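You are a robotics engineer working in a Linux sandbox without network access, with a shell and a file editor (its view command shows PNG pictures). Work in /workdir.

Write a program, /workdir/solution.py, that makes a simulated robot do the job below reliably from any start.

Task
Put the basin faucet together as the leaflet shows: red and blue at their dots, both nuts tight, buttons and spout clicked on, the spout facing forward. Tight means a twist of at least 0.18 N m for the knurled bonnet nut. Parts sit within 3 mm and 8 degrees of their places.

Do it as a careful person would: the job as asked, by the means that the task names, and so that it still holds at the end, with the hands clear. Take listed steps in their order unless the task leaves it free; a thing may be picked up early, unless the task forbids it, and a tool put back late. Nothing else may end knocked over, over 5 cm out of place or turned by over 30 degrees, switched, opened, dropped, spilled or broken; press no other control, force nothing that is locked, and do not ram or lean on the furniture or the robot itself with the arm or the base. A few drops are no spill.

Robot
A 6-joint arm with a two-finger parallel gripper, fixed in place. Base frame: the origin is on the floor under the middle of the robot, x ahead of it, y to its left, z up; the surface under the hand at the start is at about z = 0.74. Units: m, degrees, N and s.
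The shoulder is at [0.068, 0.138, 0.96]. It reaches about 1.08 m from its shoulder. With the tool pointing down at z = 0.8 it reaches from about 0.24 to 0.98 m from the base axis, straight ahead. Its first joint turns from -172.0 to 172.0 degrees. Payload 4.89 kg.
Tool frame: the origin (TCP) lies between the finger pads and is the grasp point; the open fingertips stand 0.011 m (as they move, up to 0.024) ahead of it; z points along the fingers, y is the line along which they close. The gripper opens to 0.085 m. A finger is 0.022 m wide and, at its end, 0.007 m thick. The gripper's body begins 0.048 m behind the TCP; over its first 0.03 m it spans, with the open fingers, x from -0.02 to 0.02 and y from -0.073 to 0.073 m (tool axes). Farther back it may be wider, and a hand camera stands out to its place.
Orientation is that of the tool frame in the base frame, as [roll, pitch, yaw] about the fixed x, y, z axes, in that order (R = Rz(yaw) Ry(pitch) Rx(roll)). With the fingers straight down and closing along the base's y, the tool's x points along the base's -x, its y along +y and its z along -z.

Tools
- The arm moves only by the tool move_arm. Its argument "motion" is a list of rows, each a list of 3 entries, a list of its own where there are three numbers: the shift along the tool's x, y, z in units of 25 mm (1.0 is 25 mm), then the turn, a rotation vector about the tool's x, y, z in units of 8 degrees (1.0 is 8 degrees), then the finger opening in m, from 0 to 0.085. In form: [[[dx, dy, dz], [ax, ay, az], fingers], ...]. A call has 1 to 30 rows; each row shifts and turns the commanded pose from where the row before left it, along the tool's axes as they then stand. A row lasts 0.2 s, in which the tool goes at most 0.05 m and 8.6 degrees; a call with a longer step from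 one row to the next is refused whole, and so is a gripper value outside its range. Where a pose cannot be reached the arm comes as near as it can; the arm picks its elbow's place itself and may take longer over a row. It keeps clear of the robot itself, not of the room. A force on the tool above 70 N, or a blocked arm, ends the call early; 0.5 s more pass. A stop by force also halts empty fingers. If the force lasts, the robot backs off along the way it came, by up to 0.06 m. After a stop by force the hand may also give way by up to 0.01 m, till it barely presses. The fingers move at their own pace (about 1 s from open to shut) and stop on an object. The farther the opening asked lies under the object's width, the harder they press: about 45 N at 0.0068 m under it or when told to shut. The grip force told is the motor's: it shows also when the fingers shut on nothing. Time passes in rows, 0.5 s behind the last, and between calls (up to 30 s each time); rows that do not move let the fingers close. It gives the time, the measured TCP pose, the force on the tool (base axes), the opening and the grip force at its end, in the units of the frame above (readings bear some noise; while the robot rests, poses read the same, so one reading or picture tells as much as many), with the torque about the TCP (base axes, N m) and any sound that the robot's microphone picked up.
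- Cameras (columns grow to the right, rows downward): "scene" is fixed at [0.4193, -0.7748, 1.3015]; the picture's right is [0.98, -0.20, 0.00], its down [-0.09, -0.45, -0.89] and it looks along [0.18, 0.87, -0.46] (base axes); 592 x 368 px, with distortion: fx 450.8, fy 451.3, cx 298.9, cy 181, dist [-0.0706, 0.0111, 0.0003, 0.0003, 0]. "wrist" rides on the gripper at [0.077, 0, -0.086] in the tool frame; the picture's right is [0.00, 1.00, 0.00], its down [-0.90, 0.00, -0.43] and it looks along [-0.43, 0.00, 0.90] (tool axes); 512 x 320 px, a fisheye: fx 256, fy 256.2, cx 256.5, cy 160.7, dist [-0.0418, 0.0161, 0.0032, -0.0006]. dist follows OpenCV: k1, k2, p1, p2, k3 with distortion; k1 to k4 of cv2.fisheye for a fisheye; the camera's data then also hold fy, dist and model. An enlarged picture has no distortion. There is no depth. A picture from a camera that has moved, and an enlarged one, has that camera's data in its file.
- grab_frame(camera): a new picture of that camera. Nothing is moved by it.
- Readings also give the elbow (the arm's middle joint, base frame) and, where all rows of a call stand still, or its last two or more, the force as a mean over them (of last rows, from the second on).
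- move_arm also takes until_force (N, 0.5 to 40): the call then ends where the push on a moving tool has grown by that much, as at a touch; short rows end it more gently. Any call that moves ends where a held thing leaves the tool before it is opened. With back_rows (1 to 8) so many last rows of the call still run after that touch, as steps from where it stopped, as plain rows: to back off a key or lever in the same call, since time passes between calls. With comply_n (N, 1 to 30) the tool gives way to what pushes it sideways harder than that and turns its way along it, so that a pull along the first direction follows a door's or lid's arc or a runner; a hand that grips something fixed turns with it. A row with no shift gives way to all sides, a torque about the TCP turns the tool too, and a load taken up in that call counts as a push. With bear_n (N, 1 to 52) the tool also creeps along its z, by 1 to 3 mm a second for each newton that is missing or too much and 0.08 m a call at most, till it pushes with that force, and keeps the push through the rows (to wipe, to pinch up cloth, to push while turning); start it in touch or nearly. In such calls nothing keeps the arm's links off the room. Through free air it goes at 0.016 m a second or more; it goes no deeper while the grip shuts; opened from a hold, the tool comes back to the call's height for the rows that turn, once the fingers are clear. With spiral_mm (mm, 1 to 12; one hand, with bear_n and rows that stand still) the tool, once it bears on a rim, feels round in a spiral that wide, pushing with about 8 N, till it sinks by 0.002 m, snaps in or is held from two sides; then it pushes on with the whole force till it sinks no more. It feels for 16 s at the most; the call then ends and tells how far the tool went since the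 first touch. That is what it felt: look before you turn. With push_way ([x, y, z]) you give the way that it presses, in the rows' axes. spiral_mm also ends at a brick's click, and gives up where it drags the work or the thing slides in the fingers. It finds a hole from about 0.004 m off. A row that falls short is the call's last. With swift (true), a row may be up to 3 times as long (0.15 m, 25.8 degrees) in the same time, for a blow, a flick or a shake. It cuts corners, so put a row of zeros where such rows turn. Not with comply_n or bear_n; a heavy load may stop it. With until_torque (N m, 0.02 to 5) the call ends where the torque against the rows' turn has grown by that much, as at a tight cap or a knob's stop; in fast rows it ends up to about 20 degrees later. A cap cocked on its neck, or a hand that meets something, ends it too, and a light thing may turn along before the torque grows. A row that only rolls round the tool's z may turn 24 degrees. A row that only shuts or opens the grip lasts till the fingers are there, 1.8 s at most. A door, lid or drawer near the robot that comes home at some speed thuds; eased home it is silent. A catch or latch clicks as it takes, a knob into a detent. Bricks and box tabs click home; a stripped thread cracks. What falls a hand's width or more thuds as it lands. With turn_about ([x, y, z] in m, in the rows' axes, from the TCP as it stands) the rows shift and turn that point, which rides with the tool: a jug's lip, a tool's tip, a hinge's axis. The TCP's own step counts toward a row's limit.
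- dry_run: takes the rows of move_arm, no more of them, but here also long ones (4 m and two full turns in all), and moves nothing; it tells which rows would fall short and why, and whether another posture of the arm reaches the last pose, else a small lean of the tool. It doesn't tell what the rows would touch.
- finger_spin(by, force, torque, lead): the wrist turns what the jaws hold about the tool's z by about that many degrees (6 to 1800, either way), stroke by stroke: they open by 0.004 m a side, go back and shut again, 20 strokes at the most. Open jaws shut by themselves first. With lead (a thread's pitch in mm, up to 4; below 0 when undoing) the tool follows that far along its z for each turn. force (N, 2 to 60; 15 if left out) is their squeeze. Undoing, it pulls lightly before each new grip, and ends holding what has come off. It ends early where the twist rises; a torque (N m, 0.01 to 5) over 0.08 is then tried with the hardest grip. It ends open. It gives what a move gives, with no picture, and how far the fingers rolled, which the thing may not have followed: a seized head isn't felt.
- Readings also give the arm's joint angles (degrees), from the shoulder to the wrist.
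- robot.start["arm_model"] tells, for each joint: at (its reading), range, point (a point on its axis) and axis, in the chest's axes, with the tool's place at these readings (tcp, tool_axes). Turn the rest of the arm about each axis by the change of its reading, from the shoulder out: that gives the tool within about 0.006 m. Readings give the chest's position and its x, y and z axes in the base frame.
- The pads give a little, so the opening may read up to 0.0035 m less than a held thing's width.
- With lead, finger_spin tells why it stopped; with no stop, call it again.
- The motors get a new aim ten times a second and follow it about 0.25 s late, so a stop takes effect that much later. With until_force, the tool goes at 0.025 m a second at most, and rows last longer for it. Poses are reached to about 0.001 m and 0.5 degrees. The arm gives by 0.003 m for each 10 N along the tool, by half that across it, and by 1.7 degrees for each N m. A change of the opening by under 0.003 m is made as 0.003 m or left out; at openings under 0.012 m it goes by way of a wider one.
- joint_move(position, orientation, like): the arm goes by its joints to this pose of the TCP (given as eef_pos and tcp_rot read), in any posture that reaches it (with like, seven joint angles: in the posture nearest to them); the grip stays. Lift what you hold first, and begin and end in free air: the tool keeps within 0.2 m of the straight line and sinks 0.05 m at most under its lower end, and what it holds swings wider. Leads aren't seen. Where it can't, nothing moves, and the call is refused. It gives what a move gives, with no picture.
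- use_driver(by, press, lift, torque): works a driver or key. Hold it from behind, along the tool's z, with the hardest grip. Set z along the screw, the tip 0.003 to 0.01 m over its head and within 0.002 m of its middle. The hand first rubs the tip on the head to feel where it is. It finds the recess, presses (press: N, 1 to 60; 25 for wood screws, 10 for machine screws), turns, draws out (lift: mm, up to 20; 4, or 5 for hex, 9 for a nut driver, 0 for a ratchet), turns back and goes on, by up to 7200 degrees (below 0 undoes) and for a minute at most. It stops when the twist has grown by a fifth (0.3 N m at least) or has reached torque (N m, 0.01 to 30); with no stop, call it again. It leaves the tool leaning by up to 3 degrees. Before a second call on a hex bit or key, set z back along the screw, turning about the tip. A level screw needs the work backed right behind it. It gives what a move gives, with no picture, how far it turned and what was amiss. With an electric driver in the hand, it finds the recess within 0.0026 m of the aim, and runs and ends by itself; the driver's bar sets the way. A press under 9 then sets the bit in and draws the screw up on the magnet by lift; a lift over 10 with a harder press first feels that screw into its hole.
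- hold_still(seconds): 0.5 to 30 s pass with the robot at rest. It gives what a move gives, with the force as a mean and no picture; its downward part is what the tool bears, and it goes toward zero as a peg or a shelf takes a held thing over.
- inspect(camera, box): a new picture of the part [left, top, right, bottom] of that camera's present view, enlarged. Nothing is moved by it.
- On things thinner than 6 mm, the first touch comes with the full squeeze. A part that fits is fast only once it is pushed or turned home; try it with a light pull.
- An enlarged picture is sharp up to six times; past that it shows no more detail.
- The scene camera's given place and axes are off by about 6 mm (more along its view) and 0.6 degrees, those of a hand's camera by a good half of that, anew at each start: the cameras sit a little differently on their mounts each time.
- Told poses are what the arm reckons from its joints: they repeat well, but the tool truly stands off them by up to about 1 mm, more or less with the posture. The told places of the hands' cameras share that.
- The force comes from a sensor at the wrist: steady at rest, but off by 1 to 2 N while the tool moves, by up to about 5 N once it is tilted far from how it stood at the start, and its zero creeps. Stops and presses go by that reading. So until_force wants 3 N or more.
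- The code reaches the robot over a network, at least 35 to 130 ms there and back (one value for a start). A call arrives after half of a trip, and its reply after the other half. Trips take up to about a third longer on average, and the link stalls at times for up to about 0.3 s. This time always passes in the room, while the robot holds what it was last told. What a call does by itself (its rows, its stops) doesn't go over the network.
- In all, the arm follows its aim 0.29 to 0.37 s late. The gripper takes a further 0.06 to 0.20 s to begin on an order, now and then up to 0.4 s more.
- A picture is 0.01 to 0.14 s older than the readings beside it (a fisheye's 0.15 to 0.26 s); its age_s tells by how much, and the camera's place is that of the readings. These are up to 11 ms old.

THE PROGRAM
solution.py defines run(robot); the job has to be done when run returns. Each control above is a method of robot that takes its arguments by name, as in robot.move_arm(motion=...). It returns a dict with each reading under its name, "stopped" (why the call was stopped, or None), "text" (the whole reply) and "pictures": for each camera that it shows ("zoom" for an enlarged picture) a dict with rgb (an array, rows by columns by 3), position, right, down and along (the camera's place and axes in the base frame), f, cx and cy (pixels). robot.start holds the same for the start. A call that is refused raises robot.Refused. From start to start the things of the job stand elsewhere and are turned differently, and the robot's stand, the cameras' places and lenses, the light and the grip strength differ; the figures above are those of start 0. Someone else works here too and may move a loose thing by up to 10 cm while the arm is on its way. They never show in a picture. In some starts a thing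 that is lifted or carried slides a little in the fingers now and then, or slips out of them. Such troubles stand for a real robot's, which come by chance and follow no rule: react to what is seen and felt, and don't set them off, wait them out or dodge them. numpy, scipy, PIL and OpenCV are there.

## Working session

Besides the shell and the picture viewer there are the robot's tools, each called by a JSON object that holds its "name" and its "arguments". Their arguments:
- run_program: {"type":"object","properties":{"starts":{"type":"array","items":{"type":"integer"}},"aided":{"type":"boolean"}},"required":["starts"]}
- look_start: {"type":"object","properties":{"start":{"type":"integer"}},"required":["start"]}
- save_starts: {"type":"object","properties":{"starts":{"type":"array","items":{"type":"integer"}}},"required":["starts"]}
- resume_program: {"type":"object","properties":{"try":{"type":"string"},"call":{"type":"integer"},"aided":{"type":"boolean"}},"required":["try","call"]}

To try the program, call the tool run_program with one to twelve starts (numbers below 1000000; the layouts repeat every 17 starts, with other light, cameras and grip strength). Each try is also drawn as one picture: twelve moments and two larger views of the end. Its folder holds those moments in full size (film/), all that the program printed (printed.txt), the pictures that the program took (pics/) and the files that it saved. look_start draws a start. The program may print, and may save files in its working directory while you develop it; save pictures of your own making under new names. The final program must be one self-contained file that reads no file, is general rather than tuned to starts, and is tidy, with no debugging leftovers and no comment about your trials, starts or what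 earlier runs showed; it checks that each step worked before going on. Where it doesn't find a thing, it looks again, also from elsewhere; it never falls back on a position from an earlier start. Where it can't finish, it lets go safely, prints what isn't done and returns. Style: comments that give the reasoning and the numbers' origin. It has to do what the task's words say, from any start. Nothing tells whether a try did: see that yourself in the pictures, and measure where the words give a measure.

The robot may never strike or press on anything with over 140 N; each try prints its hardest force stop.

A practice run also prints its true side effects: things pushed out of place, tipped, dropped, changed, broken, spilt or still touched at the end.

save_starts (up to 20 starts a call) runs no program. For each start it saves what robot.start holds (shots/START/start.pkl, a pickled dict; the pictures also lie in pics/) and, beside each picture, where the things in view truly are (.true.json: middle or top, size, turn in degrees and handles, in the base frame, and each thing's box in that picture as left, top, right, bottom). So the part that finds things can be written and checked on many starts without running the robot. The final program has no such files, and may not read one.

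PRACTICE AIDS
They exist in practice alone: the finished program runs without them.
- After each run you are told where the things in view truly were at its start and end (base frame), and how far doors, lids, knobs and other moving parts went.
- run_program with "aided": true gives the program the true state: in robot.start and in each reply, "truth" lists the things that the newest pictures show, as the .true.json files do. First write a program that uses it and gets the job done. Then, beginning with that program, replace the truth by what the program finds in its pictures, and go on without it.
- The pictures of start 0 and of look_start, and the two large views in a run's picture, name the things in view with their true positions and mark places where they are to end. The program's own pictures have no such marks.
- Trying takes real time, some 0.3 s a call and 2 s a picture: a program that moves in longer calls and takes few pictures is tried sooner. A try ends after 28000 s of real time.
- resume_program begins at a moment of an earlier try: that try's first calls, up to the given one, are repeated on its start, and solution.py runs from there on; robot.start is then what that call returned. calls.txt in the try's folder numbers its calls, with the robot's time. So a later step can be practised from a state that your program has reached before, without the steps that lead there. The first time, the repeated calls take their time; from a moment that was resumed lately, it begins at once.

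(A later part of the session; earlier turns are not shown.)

```bash
cd /workdir; dev/tr 045_start238 spout | grep -v "fit refit" | cut -c1-180 | head -30; echo; dev/tr 045_start245 spout "lift rod" | grep -v "fit refit" | grep -v "plan:spout ->  *$"| cut -c1-180 | head -75
```

```text
==== spout #597 cpu 215
1549.0 #615 p148 find_spout: -> (0.739,<spout [833.37 314.06 56.48] up0.99 yaw101 err[ 0.2 -0.4 0.3]>) 
1549.0 #615 p148 confirm:spout -> True <spout [833.37 314.06 56.48] up0.99 yaw101 err[ 0.2 -0.4 0.3]>
1549.0 #615 p148 plan:spout -> Plan(0.18 w0.041 work [ 0. 0. 59.92] z[ 0. 0. -1.]) 
 fit close_on (0.839,<spout [833.34 313.66 56.48] up0.99 yaw101 err[ 0.2 -0.8 0.3]>)
1566.5 #619 p149 feel:7 -> False tip 38.2 F[-0.1 -0.6 0.9] w0.0413 g0.0 
1568.8 #620 p149 close_on:spout -> [-0.4 0. 59.46] axis[ 0. 0. -57.3] <spout [833.05 313.99 56.47] up0.99 yaw102 err[-0.1 -0.4 0.3]>
1572.5 #621 p149 feel:14 -> False held@[-26.16 196.29 50.96] F[-0.8 0. -2.2] w0.0227 g34.2 
 fit check_held (0.882,<spout [602.16 216.34 120.6 ] up1.00 yaw171 err[ 0.2 -0.5 -0.6]>)
 fit check_held (0.884,<spout [601.87 216.39 119.86] up1.00 yaw171 err[-0.1 -0.5 -1.4]>)
1579.4 #626 p151 check_held: -> [-0.15 0.01 59.55] axis[ 0. 0. -57.3] <spout [602.16 216.34 120.6 ] up1.00 yaw171 err[ 0.2 -0.5 -0.6]>
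1586.8 #628 p151 feel:4,0.002 -> True held@[-0.13 -6.24 43.95] F[-0.3 -0.9 -1. ] w0.0227 g34.5 
The spout: a place is out of reach.
1592.6 #631 p151 feel:14 -> False held@[-1.69 -6.13 92.95] F[-0.7 -0.5 -1.7] w0.0227 g34.3 
The spout: no clear way for the arm.
1597.0 #633 p151 feel:14 -> False held@[ -2.14 -5.84 141.55] F[-0.4 -0.6 -1.8] w0.0227 g35.0 
The spout: no clear way for the arm.
1601.4 #635 p151 feel:14 -> False held@[ -1.67 -6.04 190.45] F[-0.5 -0.2 -2. ] w0.0227 g34.3 
The spout: no clear way for the arm.
1605.9 #637 p151 feel:14 -> False held@[ -1.87 -6. 239.35] F[-0.1 -0.5 -1.7] w0.0227 g34.6 
The spout: no clear way for the arm.
1610.2 #639 p151 feel:14 -> False held@[ -2.5 -6.07 288.45] F[-0.7 0. -1.6] w0.0227 g34.8 
The spout: no clear way for the arm.
1614.7 #641 p151 feel:14 -> False held@[ -3.12 -5.64 336.95] F[-0.5 -0.3 -2.2] w0.0227 g34.1 
The spout: no clear way for the arm.
1619.1 #643 p151 feel:14 -> False held@[ -3.75 -5.72 385.85] F[-0.6 -0.4 -2.2] w0.0227 g34.2 
The spout: no clear way for the arm.
1623.5 #645 p151 feel:14 -> False held@[ -3.34 -5.7 434.95] F[-1.3 -0.3 -1.6] w0.0227 g33.9 
Stopped: no clear way for the arm. Not done: spout, lift rod

==== spout #493 cpu 234
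1225.0 #511 p123 find_spout: -> (0.793,<spout [658.06 550.71 12.75] up-0.06 yaw47 err[ 0.7 -0.5 -0.4]>) 
1225.0 #511 p123 confirm:spout -> True <spout [658.07 550.7 12.73] up-0.06 yaw46 err[ 0.7 -0.5 -0.4]>
1225.0 #511 p123 plan:spout -> Plan(3.38 w0.041 other [ 0. 16.38 64.96] z[-0. -0.87 -0.5 ]) 
 fit close_on (0.797,<spout [657.64 551.14 12.73] up-0.06 yaw46 err[ 0.3 -0.1 -0.4]>)
1257.2 #515 p124 feel:7 -> False tip 6.6 F[1. 3.3 0.8] w0.0416 g0.1 
1259.3 #516 p124 close_on:spout -> [-47.64 0. 47.61] axis[ 49.62 0. -28.65] <spout [658.21 550.82 12.79] up-0.06 yaw46 err[ 0.9 -0.4 -0.4]>
1264.0 #517 p124 feel:14 -> False held@[-94.91 109.03 61.49] F[ 0.8 4.2 -2. ] w0.0239 g42.9 
 fit check_held (0.595,<spout [590.24 365.93 121.33] up1.00 yaw-142 err[-1.5 0.3 -3.9]>)
 fit check_held (0.636,<spout [590.36 365.8 121.85] up1.00 yaw-142 err[-1.4 0.3 -3.4]>)
1275.0 #523 p126 check_held: -> [-48.15 -0.22 47.85] axis[ 49.62 0.2 -28.65] <spout [590.24 365.93 121.33] up1.00 yaw-142 err[-1.5 0.3 -3.9]>
1280.7 #525 p126 feel:4,0.002 -> True held@[-0.42 -5.18 56.67] F[ 2.3 5.7 -2. ] w0.0239 g42.0 
1283.3 #526 p126 bear:10 -> held@[ 0.08 -4.88 43.61] F[3.3 7.3 0. ] w0.0239 g42.4 
1285.3 #528 p126 feel:4,0.002 -> True held@[-0.1 -4.2 43.5] F[1.5 5.2 1.4] w0.0239 g41.8 
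1289.9 #530 p126 feel:12 -> False tip 111.4 F[1.2 5.4 0.2] w0.0409 g0.1 
 fit inspect (0.455,<spout [613.14 349.59 91.43] up1.00 yaw-105 err[-5.2 16.7 10.2]>)
 fit inspect (0.469,<spout [612.9 348.94 91.2 ] up1.00 yaw-104 err[-5.5 16. 9.9]>)
1314.3 #545 p131 inspect:spout -> True [ 0.43 0.66 -0.2 3.69 0.88 17.61]
1314.3 #545 p131 plan:spout -> Plan(0.09 w0.041 work [ 0. 0. 59.92] z[ 0. 0. -1.]) 
 fit close_on (0.426,<spout [612.47 347.08 91.2 ] up1.00 yaw-104 err[-5.9 14.2 9.9]>)
1340.4 #549 p132 feel:7 -> False tip 78.8 F[0.2 0.2 0. ] w0.0409 g0.1 
The spout: the fingers did not close on it.
1347.3 #553 p132 feel:12 -> False tip 128.2 F[0.1 1.1 0.1] w0.0412 g0.0 
 fit inspect (0.419,<spout [612.96 349.14 91.23] up1.00 yaw-106 err[-5.4 16.2 10. ]>)
 fit inspect (0.437,<spout [612.64 348.43 91.2 ] up1.00 yaw-105 err[-5.7 15.5 9.9]>)
1369.6 #568 p137 inspect:spout -> False [ 0.43 0.66 -0.2 3.69 0.88 17.61]
1412.7 #586 p143 find_spout: -> (0.525,<spout [617.69 327.94 79.43] up0.93 yaw92 err[-0.9 -4. -1.7]>) 
1412.7 #586 p143 confirm:spout -> True <spout [617.69 327.94 79.43] up0.93 yaw92 err[-0.9 -4. -1.7]>
1412.7 #586 p143 plan:spout -> Plan(1.48 w0.041 other [-7.25 1.94 59.53] z[ 0.13 -0.03 -0.99]) 
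 fit close_on (0.511,<spout [617.96 328.47 79.43] up0.93 yaw92 err[-0.7 -3.5 -1.7]>)
1434.2 #590 p144 feel:7 -> False tip 50.6 F[-1.5 1. 0.2] w0.0409 g0.0 
1436.3 #591 p144 close_on:spout -> [ 0.45 0. 60.7 ] axis[ -7.48 0. -56.81] <spout [618.12 327.8 79.57] up0.93 yaw92 err[-0.5 -4.1 -1.6]>
1439.8 #592 p144 feel:14 -> False held@[ 53.79 -88.45 69.15] F[-1.5 1.2 -2. ] w0.0239 g42.5 
 fit check_held (0.51,<spout [584.61 372.24 121.79] up1.00 yaw-152 err[4.8 1.8 0.5]>)
 fit check_held (0.522,<spout [584.74 372.27 121.83] up1.00 yaw-152 err[5. 1.8 0.6]>)
1447.6 #597 p146 check_held: -> [ 0.59 -0.15 60.91] axis[ -7.48 0.1 -56.81] <spout [584.61 372.24 121.79] up1.00 yaw-152 err[4.8 1.8 0.5]>
1454.9 #599 p146 feel:4,0.002 -> False held@[-0.46 -6.64 36.62] F[ 2. 1.5 -0.9] w0.0239 g42.7 
The spout: it finds nothing to rest on.
1459.1 #601 p146 feel:14 -> False held@[-0.66 -6.65 85.92] F[ 1.1 1.3 -2.4] w0.0239 g42.4 
1470.0 #603 p146 feel:4,0.002 -> True held@[ 52.6 -88.46 22.39] F[-1.5 0.3 -1.9] w0.0239 g42.0 
1474.8 #605 p146 feel:12 -> False tip 96.8 F[-1.7 1.3 0.4] w0.0409 g0.0 
1503.7 #623 p152 find_spout: -> (0.544,<spout [618.83 328.89 80.49] up0.91 yaw92 err[ 1.1 -3.1 -0.7]>) 
1503.7 #623 p152 confirm:spout -> True <spout [618.83 328.89 80.49] up0.91 yaw92 err[ 1.1 -3.1 -0.7]>
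1503.7 #623 p152 plan:spout -> Plan(1.49 w0.041 other [-7.25 1.94 59.53] z[ 0.13 -0.03 -0.99]) 
 fit close_on (0.63,<spout [618.91 329.3 80.49] up0.91 yaw92 err[ 1.2 -2.6 -0.7]>)
1524.4 #627 p153 feel:7 -> False tip 49.6 F[-1.4 1.1 0.2] w0.0412 g0.0 
1526.5 #628 p153 close_on:spout -> [-0.42 -0. 59.05] axis[ 7.48 0. -56.81] <spout [618.4 328.95 80.43] up0.92 yaw92 err[ 0.7 -3. -0.8]>
1530.0 #629 p153 feel:14 -> False held@[ 55.28 -84.72 70.45] F[-1.7 0.9 -2.7] w0.0239 g42.1 
 fit check_held (0.473,<spout [602.6 356.03 120.74] up1.00 yaw-122 err[3.1 2.2 4.5]>)
 fit check_held (0.649,<spout [601.77 355.53 113.71] up0.99 yaw-122 err[ 2. 1.4 -2.7]>)
1538.6 #634 p155 check_held: -> [-6.64 -0.11 57.33] axis[ 16.52 0.08 -54.87] <spout [601.77 355.53 113.71] up0.99 yaw-122 err[ 2. 1.4 -2.7]>
1546.3 #636 p155 feel:4,0.002 -> False held@[-0.48 -4.73 35.78] F[ 2. 1.8 -0.8] w0.0236 g41.9 
The spout: it finds nothing to rest on.
1550.5 #638 p155 feel:14 -> False held@[-0.29 -3.91 85.98] F[ 1.8 1.2 -1. ] w0.0236 g41.8 
1561.9 #640 p155 feel:4,0.002 -> True held@[ 57.54 -92.23 29.86] F[-1.8 0.9 -2.4] w0.0239 g42.0 
1566.5 #642 p155 feel:12 -> False tip 102.4 F[-1.2 1.1 -0.2] w0.0409 g0.1 
1594.3 #660 p161 find_spout: -> (0.776,<spout [612.28 341.5 29.42] up-0.51 yaw-39 err[-0.5 0.1 -1. ]>) 
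1594.3 #660 p161 confirm:spout -> True <spout [612.28 341.5 29.42] up-0.51 yaw-39 err[-0.5 0.1 -1. ]>
1594.3 #660 p161 plan:spout -> Plan(1.39 w0.041 other [ 0. 18.75 46.03] z[-0. -0.99 0.13]) 
 fit close_on (0.779,<spout [612.21 341.48 29.42] up-0.51 yaw-39 err[-0.5 0. -1. ]>)
1630.5 #664 p162 feel:7 -> False tip 25.8 F[-1.2 1.4 0.8] w0.0412 g0.0 
1632.6 #665 p162 close_on:spout -> [-47.59 0. 13.46] axis[56.81 0. 7.48] <spout [612.99 340.74 29.51] up-0.50 yaw-39 err[ 0.2 -0.7 -0.9]>
1637.1 #666 p162 feel:14 -> False held@[-44.95 -14.08 100.42] F[-1.3 0.8 -1.2] w0.0229 g42.5 
 fit check_held (0.684,<spout [542.15 248.12 40.38] up-0.00 yaw-30 err[ 0.6 0.3 -1.6]>)
 fit check_held (0.729,<spout [541.96 247.51 40.4 ] up-0.03 yaw-30 err[ 0.4 -0.3 -1.7]>)
1643.3 #671 p164 check_held: -> [-47.84 -0.03 13.48] axis[56.81 0.2 7.48] <spout [542.15 248.12 40.38] up-0.00 yaw-30 err[ 0.6 0.3 -1.6]>
1649.7 #673 p164 feel:4,0.002 -> True held@[ -44.17 -127.23 14.33] F[ 0.9 1.3 -1.3] w0.0229 g42.4 
1654.2 #675 p164 feel:12 -> False tip 60.7 F[1.4 0.8 0. ] w0.0409 g0.1 
1654.2 #675 p164 set_aside:spout -> 
1682.2 #693 p170 find_spout: -> (0.769,<spout [542.14 248.11 12.55] up-0.06 yaw-32 err[-0.5 -0.7 -0.6]>) 
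1682.2 #693 p170 confirm:spout -> True <spout [542.14 248.11 12.55] up-0.06 yaw-32 err[-0.5 -0.7 -0.6]>
1682.2 #693 p170 plan:spout -> Plan(2.67 w0.041 other [ 0. 15.01 60.02] z[-0. -0.79 -0.61]) 
 fit close_on (0.737,<spout [542.46 248.85 12.55] up-0.06 yaw-32 err[-0.2 0. -0.6]>)
1709.8 #697 p171 feel:7 -> False tip 4.7 F[-1.7 0.8 0.2] w0.0416 g0.1 
1712.0 #698 p171 close_on:spout -> [38.09 -0. 48.11] axis[-45.46 0. -34.88] <spout [542.4 248.09 12.64] up-0.06 yaw-32 err[-0.2 -0.7 -0.5]>
```

```bash
cd /workdir; dev/tr 045_start236 "hot cover" "cold cover" | grep -v "fit refit" | cut -c1-180
```

```text
==== hot cover #262 cpu 147
 750.4 #268 p70 confirm:hot cover -> True <cover [397.95 397.68 20.1 ] up1.00 yaw0 err[ 0.9 -0.3 0.1]>
 750.4 #268 p70 plan:hot cover -> Plan(0.36 w0.062 work [ 0. 0. 43.83] z[ 0. 0. -1.]) 
 fit close_on (0.801,<cover [398.21 398.24 20.1 ] up1.00 yaw0 err[1.2 0.2 0.1]>)
 761.3 #272 p71 feel:7 -> False tip 25.9 F[-0.9 0. -0.4] w0.0625 g0.1 
 763.6 #273 p71 close_on:hot cover -> [ 0.19 0. 44.1 ] axis[ 0. 0. -57.3] <cover [398.25 397.45 20.1 ] up1.00 yaw0 err[ 1.3 -0.5 0.1]>
 767.0 #274 p71 feel:14 -> False held@[-289.65 -65.66 49.8 ] F[-0.5 -0.6 -1.7] w0.0432 g30.2 
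 fit check_held (0.872,<cover [586.21 328.31 124.27] up1.00 yaw-9 err[ 0.2 -0.7 0.3]>)
 fit check_held (0.871,<cover [586.2 328.29 124.31] up1.00 yaw-9 err[ 0.2 -0.7 0.3]>)
 771.9 #277 p72 check_held: -> [-0.05 0.14 44.13] axis[ -0. -0. -57.3] <cover [586.21 328.31 124.27] up1.00 yaw-9 err[ 0.2 -0.7 0.3]>
 782.6 #280 p72 feel:4,0.002 -> True held@[-100.02 0.46 30.17] F[-0.1 -1. -0.1] w0.0432 g30.2 
 787.4 #282 p72 feel:12 -> False tip 105.5 F[-0.9 -0.9 -0.7] w0.0625 g0.1 
 fit inspect (0.655,<cover [586.59 328.86 52.97] up1.00 yaw-129 err[ 0.6 -0.1 3. ]>)
 804.0 #291 p75 inspect:hot cover -> True [-0.63 0.03 2.87 0.04 0.38 0. ]
The hot cover: it does not sit right.
 fit inspect (0.737,<cover [586.4 328.87 50.02] up1.00 yaw-129 err[ 0.4 -0.1 0. ]>)
 821.0 #300 p78 inspect:hot cover -> True [-0.38 -0.3 -0.08 -0.46 -0.05 0. ]
 821.0 #300 p78 plan:hot cover -> Plan(0.70 w0.062 work [ 0. 0. 43.83] z[ 0. 0. -1.]) 
 fit close_on (0.832,<cover [586.63 328.88 50.02] up1.00 yaw-129 err[ 0.6 -0.1 0. ]>)
 831.3 #304 p79 feel:7 -> False tip 56.6 F[-1.1 -1.1 -0.9] w0.0625 g0.1 
 833.6 #305 p79 close_on:hot cover -> [-0.01 0. 44.98] axis[ 0. 0. -57.3] <cover [586.55 328.69 50.02] up1.00 yaw-129 err[ 0.6 -0.3 0. ]>
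 834.8 #306 p79 feel:4,0.002 -> True held@[-100.01 0.32 29.92] F[-0.9 -0.8 -0.5] w0.044 g39.7 
 839.5 #308 p79 feel:12 -> False tip 105.9 F[-1.2 -0.8 -0.9] w0.062 g0.1 
 fit inspect (0.675,<cover [586.56 328.75 53.11] up1.00 yaw-129 err[ 0.6 -0.2 3.1]>)
 855.8 #317 p82 inspect:hot cover -> True [-0.4 0.29 3.01 0.66 -0. 0. ]
The hot cover: it does not sit right.
 fit inspect (0.742,<cover [586.17 328.8 50.15] up1.00 yaw-129 err[ 0.2 -0.2 0.1]>)
 872.7 #326 p85 inspect:hot cover -> True [-0.11 -0.5 0.05 -0.65 -0.22 0.04]
 872.7 #326 p85 plan:hot cover -> Plan(0.69 w0.062 work [ 0. 0. 43.83] z[ 0. 0. -1.]) 
 fit close_on (0.825,<cover [586.44 328.99 50.15] up1.00 yaw-129 err[ 0.4 -0. 0.1]>)
 882.6 #330 p86 feel:7 -> False tip 56.3 F[-1. -1.6 -0.1] w0.062 g0.1 
 884.9 #331 p86 close_on:hot cover -> [-0.45 0. 44.66] axis[ 0. 0. -57.3] <cover [586.49 328.77 50.14] up1.00 yaw-129 err[ 0.5 -0.2 0.1]>
 886.0 #332 p86 feel:4,0.002 -> True held@[-100.11 0.41 30.04] F[-1.1 -1.3 0.1] w0.0432 g30.6 
 890.8 #334 p86 feel:12 -> False tip 105.2 F[-0.8 -1.6 -0.7] w0.0625 g0.0 
 fit inspect (0.724,<cover [586.86 328.51 50.58] up1.00 yaw-129 err[ 0.9 -0.5 0.6]>)
 905.7 #343 p89 inspect:hot cover -> True [-0.46 0.54 0.48 0.27 0.19 -0. ]
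The hot cover is on.
==== cold cover #343 cpu 165
```

```bash
cd /workdir; wc -l src/*.py; cat src/a_geometry.py src/b_things.py
```

```text
   278 src/a_geometry.py
   140 src/b_things.py
     3 src/build.py
   229 src/c_vision.py
   278 src/d_search.py
   204 src/e_arm.py
    98 src/f_world.py
   227 src/g_scout.py
   274 src/h_hands.py
   293 src/i_job.py
  2024 total
"""Assemble the basin faucet of the leaflet with one arm and its hand camera.

Every thing is modelled by a few cylinders and boxes. The models are fitted to
pictures to find the things, to see how a part lies in the fingers and to check
that it sits; the same models keep the hand clear of what it must not touch.

Poses are 4 x 4 matrices in the robot's base frame, in metres. The sizes of the
things are in millimetres, measured in enlarged pictures and with the gripper.
"""
import contextlib
import functools
import itertools
from collections import namedtuple

import cv2
import numpy as np
from scipy.spatial import cKDTree
from scipy.spatial.transform import Rotation

MM = 0.001
TABLE = 0.74  # height of the work surface, as the task gives it
X, Y, Z = np.eye(3)


class Setback(Exception):
    """A step went wrong in a way that a fresh look and another try may mend."""


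# ---------------------------------------------------------------- geometry

def unit(v):
    return v / (np.linalg.norm(v, axis=-1, keepdims=True) + 1e-12)


def pose(rotation=np.eye(3), position=(0, 0, 0)):
    matrix = np.eye(4)
    matrix[:3, :3], matrix[:3, 3] = rotation, position
    return matrix


def shift(vector):
    return pose(position=vector)


def twist(motion):
    """The pose for six numbers: a shift, then a rotation vector in radians."""
    return pose(cv2.Rodrigues(np.array(motion[3:], float))[0], motion[:3])


def turn(axis, degrees):
    return twist(np.r_[0, 0, 0, axis * np.radians(degrees)])


def about(point, motion):
    """A turn carried out about a point instead of the origin."""
    return shift(point) @ motion @ shift(-point)


def untwist(matrix):
    return np.r_[matrix[:3, 3], Rotation.from_matrix(matrix[:3, :3]).as_rotvec()]


def inverse(matrix):
    return pose(matrix[:3, :3].T, -matrix[:3, :3].T @ matrix[:3, 3])


def carry(matrix, points):
    return points @ matrix[:3, :3].T + matrix[:3, 3]


def angle(a, b):
    return np.degrees(np.arccos(np.clip(unit(a) @ unit(b), -1, 1)))


def heading(vector):
    return np.degrees(np.arctan2(vector[1], vector[0]))


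def skew_of(place, seat, period):
    """By how many degrees a pose is turned about z from a seat, for a thing that repeats with that period."""
    return period and (heading(place[:3, 0]) - heading(seat[:3, 0]) + period / 2) % period - period / 2


def height_of(place):
    """How many mm a point or a pose lies over the table."""
    return ((place[2, 3] if place.ndim == 2 else place[2]) - TABLE) / MM


def axes_along(z):
    """Right-handed axes whose third is z."""
    x = unit(np.cross(Y if abs(z[1]) < 0.9 else X, z))
    return np.column_stack([x, np.cross(z, x), z])


def spaced(low, high, step):
    """Evenly spread values at most step apart that keep off both ends."""
    count = max(1, int(np.ceil((high - low) / step)))
    return low + (np.arange(count) + 0.5) * (high - low) / count


def circle(radius, step):
    """Unit vectors round the z axis, about step apart on a circle of that radius."""
    turns = spaced(0, 2 * np.pi, min(step / radius, np.pi / 4))
    return np.column_stack([np.cos(turns), np.sin(turns), 0 * turns])


# ------------------------------------------------------------------ solids

# What a pixel may show, as bits. Chrome counts as grey where it mirrors the
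# ceiling or the walls; elsewhere it takes on the colour of the table.
GREEN, GREY, WOOD, BRASS, RED, BLUE, BLACK = (1 << bit for bit in range(7))

# radii is None for a box, else the radius at the lower and the upper end; rims
# tells which ends show an edge; bore is the radius of a hole along the axis.
Solid = namedtuple("Solid", "frame half paint radii rims bore")


def bar(start, end, radius, paint, taper=0, rims=(0, 1), bore=0):
    """A cylinder, or with taper a cone that widens by so much, between two points."""
    start, end = np.array(start) * MM, np.array(end) * MM
    frame = pose(axes_along(unit(end - start)), (start + end) / 2)
    radii = np.array([radius, radius + taper]) * MM
    half = [radii.mean(), radii.mean(), np.linalg.norm(end - start) / 2]
    return Solid(frame, half, paint, radii, rims, bore * MM)


def drum(radius, low, high, paint, at=(0, 0), **details):
    return bar((*at, low), (*at, high), radius, paint, **details)


def box(xs, ys, zs, paint, rims=(0, 1)):
    low, high = np.sort([xs, ys, zs]).T * MM
    return Solid(shift((low + high) / 2), (high - low) / 2, paint, None, rims, 0)


def creases(solid, step):
    """Yield points on a solid's sharp edges, and the edges' directions there."""
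    for end in solid.rims:
        height = Z * solid.half[2] * (2 * end - 1)
        if solid.radii is not None:
            for radius in filter(None, (solid.radii[end], solid.bore)):
                out = circle(radius, step)
                yield out * radius + height, np.cross(Z, out)
            continue
        for axis, side in itertools.product((0, 1), (-1, 1)):
            way, out = np.eye(3)[axis], np.eye(3)[1 - axis] * side
            along = spaced(-solid.half[axis], solid.half[axis], step)[:, None]
            yield along * way + out * solid.half + height, 0 * along + way
    if solid.radii is None and len(solid.rims) == 2:
        along = spaced(-solid.half[2], solid.half[2], step)[:, None]
        for corner in itertools.product((-1, 1), (-1, 1), (0,)):
            yield along * Z + solid.half * corner, 0 * along + Z


def skin(solid, step=3 * MM):
    """Points all over a solid's surface."""
    ticks = [np.linspace(-h, h, int(2 * h / step) + 2) for h in solid.half]
    grid = np.stack(np.meshgrid(*ticks), -1).reshape(-1, 3)
    grid = grid[np.isclose(abs(grid), solid.half).any(1)]
    if solid.radii is not None:
        radius = np.interp(grid[:, 2], ticks[2][[0, -1]], solid.radii)
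        reach = np.hypot(grid[:, 0], grid[:, 1]) + 1e-9
        side = np.isclose(abs(grid[:, :2]), solid.half[0]).any(1)
        grid[:, :2] *= np.where(side | (reach > radius), radius / reach, 1)[:, None]
    return carry(solid.frame, grid)


class Shape:
    """A union of solids in its own frame; grain is the spacing of its samples."""

    def __init__(self, solids, grain=1.5):
        self.solids, self.grain = solids, grain * MM
        self.axes = np.array([s.frame[:3, :3] for s in solids])
        self.centres = np.array([s.frame[:3, 3] for s in solids])
        self.half = np.array([s.half for s in solids])
        self.round = np.array([s.radii is not None for s in solids])
        self.paint = np.array([s.paint for s in solids])
        self.bore = np.array([s.bore for s in solids])
        signs = np.array(list(itertools.product((-1, 1), repeat=3)))
        self.corners = np.vstack([carry(s.frame, signs * s.half) for s in solids])
        self.middle = (self.corners.min(0) + self.corners.max(0)) / 2
        self.radius = np.linalg.norm(self.corners - self.middle, axis=1).max()

    def skin(self):
        return np.vstack([skin(s) for s in self.solids])

    def creases(self):
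        return [(carry(s.frame, points), ways @ s.frame[:3, :3].T)
                for s in self.solids for points, ways in creases(s, self.grain)]

    def edges(self, eye):
        """Points and directions of the creases and of the outline as seen from eye."""
        found = list(self.creases)
        for solid in self.solids:
            if solid.radii is None:
                continue
            x, y, z = carry(inverse(solid.frame), eye)
            slope = np.diff(solid.radii)[0] / (2 * solid.half[2])
            # The outline of a cone is where its tangent plane holds the eye.
            cosine = (solid.half[0] + slope * z) / np.hypot(x, y)
            if abs(cosine) >= 1:
                continue
            along = spaced(-solid.half[2], solid.half[2], self.grain)[:, None]
            for side in np.arctan2(y, x) + np.arccos(cosine) * np.array([-1, 1]):
                out = np.array([np.cos(side), np.sin(side), 0])
                way = Z + slope * out
                found.append((carry(solid.frame, out * solid.half[0] + along * way),
                              0 * along + solid.frame[:3, :3] @ unit(way)))
        return found

    def distance(self, points):
        """How far each point lies outside the shape (inside: below zero)."""
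        local = abs((points - self.centres[:, None]) @ self.axes)
        flat = local[self.round]
        flat[..., 0], flat[..., 1] = np.hypot(flat[..., 0], flat[..., 1]), 0
        local[self.round] = flat
        over = local - self.half[:, None]
        outside = np.linalg.norm(np.maximum(over, 0), axis=-1)
        return (outside + np.minimum(over.max(-1), 0)).min(0)

    def cast(self, eye, rays, grow=0.0):
        """How far each ray goes till it meets the grown shape (inf: never), and which solid."""
        start = (eye - self.centres[:, None]) @ self.axes
        way = rays @ self.axes + 1e-12
        half = np.maximum(self.half[:, None] + grow, 1e-5)
        middle, spread = -start / way, half / abs(way)
        # For a cylinder one circle takes the place of the two pairs of side planes.
        o, d = start[self.round, :, :2], way[self.round, :, :2]
        speed = (d * d).sum(-1, keepdims=True)
        nearest = -(o * d).sum(-1, keepdims=True) / speed
        room = half[self.round, :, :1] ** 2 - ((o + nearest * d) ** 2).sum(-1, keepdims=True)
        middle[self.round, :, :2] = nearest
        spread[self.round, :, :2] = np.sign(room) * np.sqrt(abs(room) / speed)
        enter, leave = (middle - spread).max(-1), (middle + spread).min(-1)
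        depth = np.where((enter < leave) & (enter > 0), enter, np.inf)
        return depth.min(0), depth.argmin(0)

    def surface(self, points, solid):
        """The normals at points on these solids, and whether each lies in a bore."""
        local = np.einsum("ni,nij->nj", points - self.centres[solid], self.axes[solid])
        face = (abs(local) - self.half[solid]).argmax(1)
        reach = np.hypot(local[:, 0], local[:, 1])
        normals = np.eye(3)[face] * np.sign(local)
        side = self.round[solid] & (reach > self.half[solid, 0] - 1e-6)
        normals[side] = unit(local[side] * [1, 1, 0])
        return np.einsum("nij,nj->ni", self.axes[solid], normals), reach < self.bore[solid]


class Body(namedtuple("Body", "shape pose")):
    """A shape at a place."""

    def at(self, place):
        return Body(self.shape, place)

    def middle(self):
        return carry(self.pose, self.shape.middle)

    def skin(self):
        return carry(self.pose, self.shape.skin)

    def distance(self, points):
        return self.shape.distance(carry(inverse(self.pose), points))

    def cast(self, eye, rays, grow=0.0):
        return self.shape.cast(carry(inverse(self.pose), eye), rays @ self.pose[:3, :3], grow)


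def first_hit(bodies, eye, rays, grow):
    """How far each ray goes till it meets one of the bodies."""
    depth = np.full(len(rays), np.inf)
    for body in bodies:
        aside = np.linalg.norm(np.cross(body.middle() - eye, rays), axis=1)
        near = aside < body.shape.radius + grow
        if near.any():
            depth[near] = np.minimum(depth[near], body.cast(eye, rays[near], grow)[0])
    return depth


# -------------------------------------------------------------- the things
# Each part has its origin in the middle of its foot and z along its axis.

# A line in a part on which both pads can bear, the part's width across it, and
# the steps in degrees in which the closing direction can go round that line.
Hold = namedtuple("Hold", "start end width step")


class Part(Shape):
    """A piece of the kit.

    mark is the paint by which it is first noticed and the size of that patch;
    period is the turn about z after which it is the same again (0: it is round);
    fingertips is their height on it in the working grip, from above on the first hold.
    """

    def __init__(self, solids, mark, period, holds, fingertips, grain=1):
        super().__init__(solids, grain)
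        self.mark, self.size, self.period, self.fingertips = mark[0], mark[1] * MM, period, fingertips * MM
        self.holds = [Hold(np.array(a) * MM, np.array(b) * MM, width * MM, step) for a, b, width, step in holds]


def upright_hold(low, high, width, step=15):
    return (0, 0, low), (0, 0, high), width, step


def bevelled(radius, low, high, bevel, paint, rims=(0, 1), at=(0, 0), bore=0, underbore=0):
    """A cylinder whose upper edge is cut off at 45 degrees, with the holes in its top and its foot."""
    return [drum(radius, low, high - bevel, paint, at, rims=rims, bore=underbore),
            drum(radius, high - bevel, high, paint, at, taper=-bevel, rims=(1,), bore=bore)]


def cartridge(colour):
    """A body with a coloured band, a neck, a square stem for the handle and a pin for the button."""
    solids = [drum(9.9, 0, 4.3, 0, rims=(0,)), drum(9.9, 4.3, 16.2, colour), drum(9.9, 16.2, 20.7, BRASS, rims=(1,)),
              *bevelled(7, 20.7, 37.1, 1.3, BRASS), box((-4.4, 4.4), (-4.4, 4.4), (37.1, 52.3), BRASS),
              *bevelled(2.9, 52.3, 60, 1.5, BRASS)]
    return Part(solids, (BRASS, 16), 90, [upright_hold(38, 52, 8.8, 90), upright_hold(1, 20, 19.8)], 39)


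def handle():
    """A square hub with a square hole and four arms that end in knobs."""
    solids = [box((-10.3, 10.3), (-10.3, 10.3), (0, 15.4), GREY)._replace(bore=5.5 * MM),
              box((-5, 5), (-5, 5), (14, 15.4), 0, rims=(1,))]
    for way in (X, Y, -X, -Y):
        a, b, c, d, e = (reach * way + 8 * Z for reach in (10, 20.3, 23, 25.5, 28.4))
        solids += [bar(a, b, 3.6, GREY, rims=()), bar(b, c, 3.4, GREY, taper=2.1, rims=()),
                   bar(c, d, 5.5, GREY), bar(d, e, 5.5, GREY, taper=-3, rims=(1,))]
    return Part(solids, (GREY, 40), 90, [upright_hold(5.5, 10.5, 56.8, 90)], 2)


def spout():
    """A tube that rises from its socket, runs 98 mm along x and turns down to the nozzle."""
    quarter = np.linspace(0, np.pi / 2, 5)
    line = ([(0, 0, 26.8)] + [(25.7 - 25.7 * np.cos(a), 0, 61.5 + 25.7 * np.sin(a)) for a in quarter]
            + [(82.1 + 15.7 * np.sin(a), 0, 71.5 + 15.7 * np.cos(a)) for a in quarter] + [(97.8, 0, 55.3)])
    solids = [*bevelled(14.8, 0, 26.8, 3.2, GREY, underbore=11.6), drum(12.1, 43.7, 55.3, GREY, at=(97.8, 0)),
              *(bar(a, b, 11.3, GREY, rims=()) for a, b in zip(line, line[1:]))]
    holds = [upright_hold(31, 66, 22.6, 180), upright_hold(31, 66, 22.6), ((23, 0, 87.2), (84, 0, 87.2), 22.6, 15)]
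    return Part(solids, (GREY, 23), 360, holds, 36, grain=2)


# The base has x from the left socket to the right one and its front at -y.
SOCKETS = ((-100, 0), (100, 0))
DOTS = ((-100, -38), (100, -38))
POST, GUIDE = (0, -6), (0, 27)


def base():
    solids = [box((-150, 150), (-44.5, 44.5), (0, 20), WOOD, rims=()),
              box((-128, 128), (-30, 36), (20, 30), GREY, rims=()),
              box((-172, 172), (-11, 11), (0, 6), 0, rims=()),
              drum(16, 30, 34, 0, at=POST, rims=()), *bevelled(9, 34, 60, 2, BRASS, at=POST, rims=(1,)),
              drum(6.7, 30, 53.6, 0, at=GUIDE, rims=(1,))]
    for socket, dot in zip(SOCKETS, DOTS):
        solids += [*bevelled(14.3, 30, 54.4, 0.9, BRASS, rims=(), at=socket, bore=12),
                   drum(4.6, 20, 21, RED | BLUE, at=dot, rims=(1,))]
    return Shape(solids, grain=1)


BASE = base()
HOLDER = (-83.5, 0)  # where the lift rod stands on the spout rest
REST = Shape([box((-94.6, 94.6), (-29.8, 29.8), (0, 11.5), WOOD),
              box((27.8, 57), (-21.8, 21.8), (11.5, 55.2), WOOD, rims=(1,)),
              drum(8.1, 11.5, 32, GREY, at=HOLDER, rims=(1,)), drum(9.1, 11.5, 29.5, GREY, at=(-55.5, 0), rims=(1,))],
             grain=3)
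CARTRIDGE = {colour: cartridge(colour) for colour in (RED, BLUE)}
BUTTON = {colour: Part(bevelled(9, 0, 10.8, 2.1, colour), (colour, 18), 0, [upright_hold(0, 8.7, 18)], 2)
          for colour in (RED, BLUE)}
NUT = Part([drum(17.7, 0, 12, BRASS, rims=(0,), bore=14.5), drum(17.7, 12, 15.4, BRASS, rims=(1,), bore=7.6)],
           (BRASS, 36), 0, [upright_hold(0, 15.4, 36.4)], 3, grain=1.5)
COVER = Part(bevelled(21.9, 0, 40.2, 2, GREY, bore=7.7, underbore=19.5), (GREY, 40), 0,
             [upright_hold(0, 38, 43.7)], 22, grain=1.5)
HANDLE = handle()
SEAL = Part([drum(15.5, 0, 8, BLACK, bore=9.5)], (BLACK, 30), 0, [upright_hold(0, 8, 31)], 1.5)
SPOUT = spout()
SPAN = np.array([0.049, 0, 0.087])  # the middle of the spout's level run
SPOUT_ENDS = np.array([[0, 0, 0.02], [0.098, 0, 0.06]])
ROD = Part([drum(2, 0, 65.5, GREY, rims=(0,)), drum(4.9, 65.5, 67.5, GREY, taper=2, rims=(0,)),
            *bevelled(6.9, 67.5, 81.5, 2.2, GREY)], (GREY, 14), 0, [upright_hold(67.5, 79, 13.7)], 64)

# These parts have much the same outline both ways up; the rim of a small hole tells their ends apart.
TELLTALES = {part: Shape([drum(radius, height - 0.1, height, 0, rims=(1,))], grain=0.5) for part, radius, height
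             in ((NUT, 7.6, 15.4), (COVER, 7.7, 40.2), (BUTTON[RED], 3.3, 0), (BUTTON[BLUE], 3.3, 0))}

# Large things come first: once found, they explain patches that small ones might be taken for.
KIT = {"spout": SPOUT, "lift rod": ROD, "hot cover": COVER, "cold cover": COVER, "hot nut": NUT, "cold nut": NUT,
       "hot cartridge": CARTRIDGE[RED], "cold cartridge": CARTRIDGE[BLUE], "hot button": BUTTON[RED],
       "cold button": BUTTON[BLUE], "seal": SEAL, "hot handle": HANDLE, "cold handle": HANDLE}


def squeezed_seal(closing):
    """The seal as it looks between pads that close along this direction: 24 mm wide, but as long as before."""
    return Shape([drum(12, 0, 8, BLACK, at=side * np.cross(closing, Z)[:2], bore=6) for side in (-3.5, 3.5)])


PADS = Shape([box((-10.6, 10.6), (side * 42.5, side * 44.2), (-25.7, 11.7), 0) for side in (-1, 1)], grain=1)


def fingertip(width):
    """How far the fingertips stand ahead of the TCP; they swing on links 57 mm long."""
    return 0.011 + 0.94 * (np.sqrt(0.0571 ** 2 - (width / 2 - 0.0049) ** 2) - 0.043)


@functools.lru_cache
def gripper(width):
    """The gripper in the tool frame: two wedge-shaped fingers, knuckles, links, palm, coupling, camera and wrist."""
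    half, tip = width / 2 / MM, fingertip(width) / MM
    span = max(half + 31, 64)
    limbs = [(x, half, half + thickness, tip - 37, tip - back)
             for x, thickness, back in ((11, 7.5, 0), (7.5, 15, 3), (9, 20, 10), (11, 25, 22))]
    limbs += [(14, half, half + 30, tip - 50, tip - 36), (20, 8, span, -50, tip - 50)]
    return Shape([*(box((-x, x), (side * inner, side * outer), zs, 0) for x, inner, outer, *zs in limbs for side in (-1, 1)),
                  box((-20, 20), (-span, span), (-100, -48), 0), drum(42, -150, -70, 0),
                  box((30, 105), (-22, 22), (-135, -72), 0), drum(45, -290, -150, 0)])


FINGER_CORNERS = 64  # so many of the gripper's corners, the first, belong to its fingers
```

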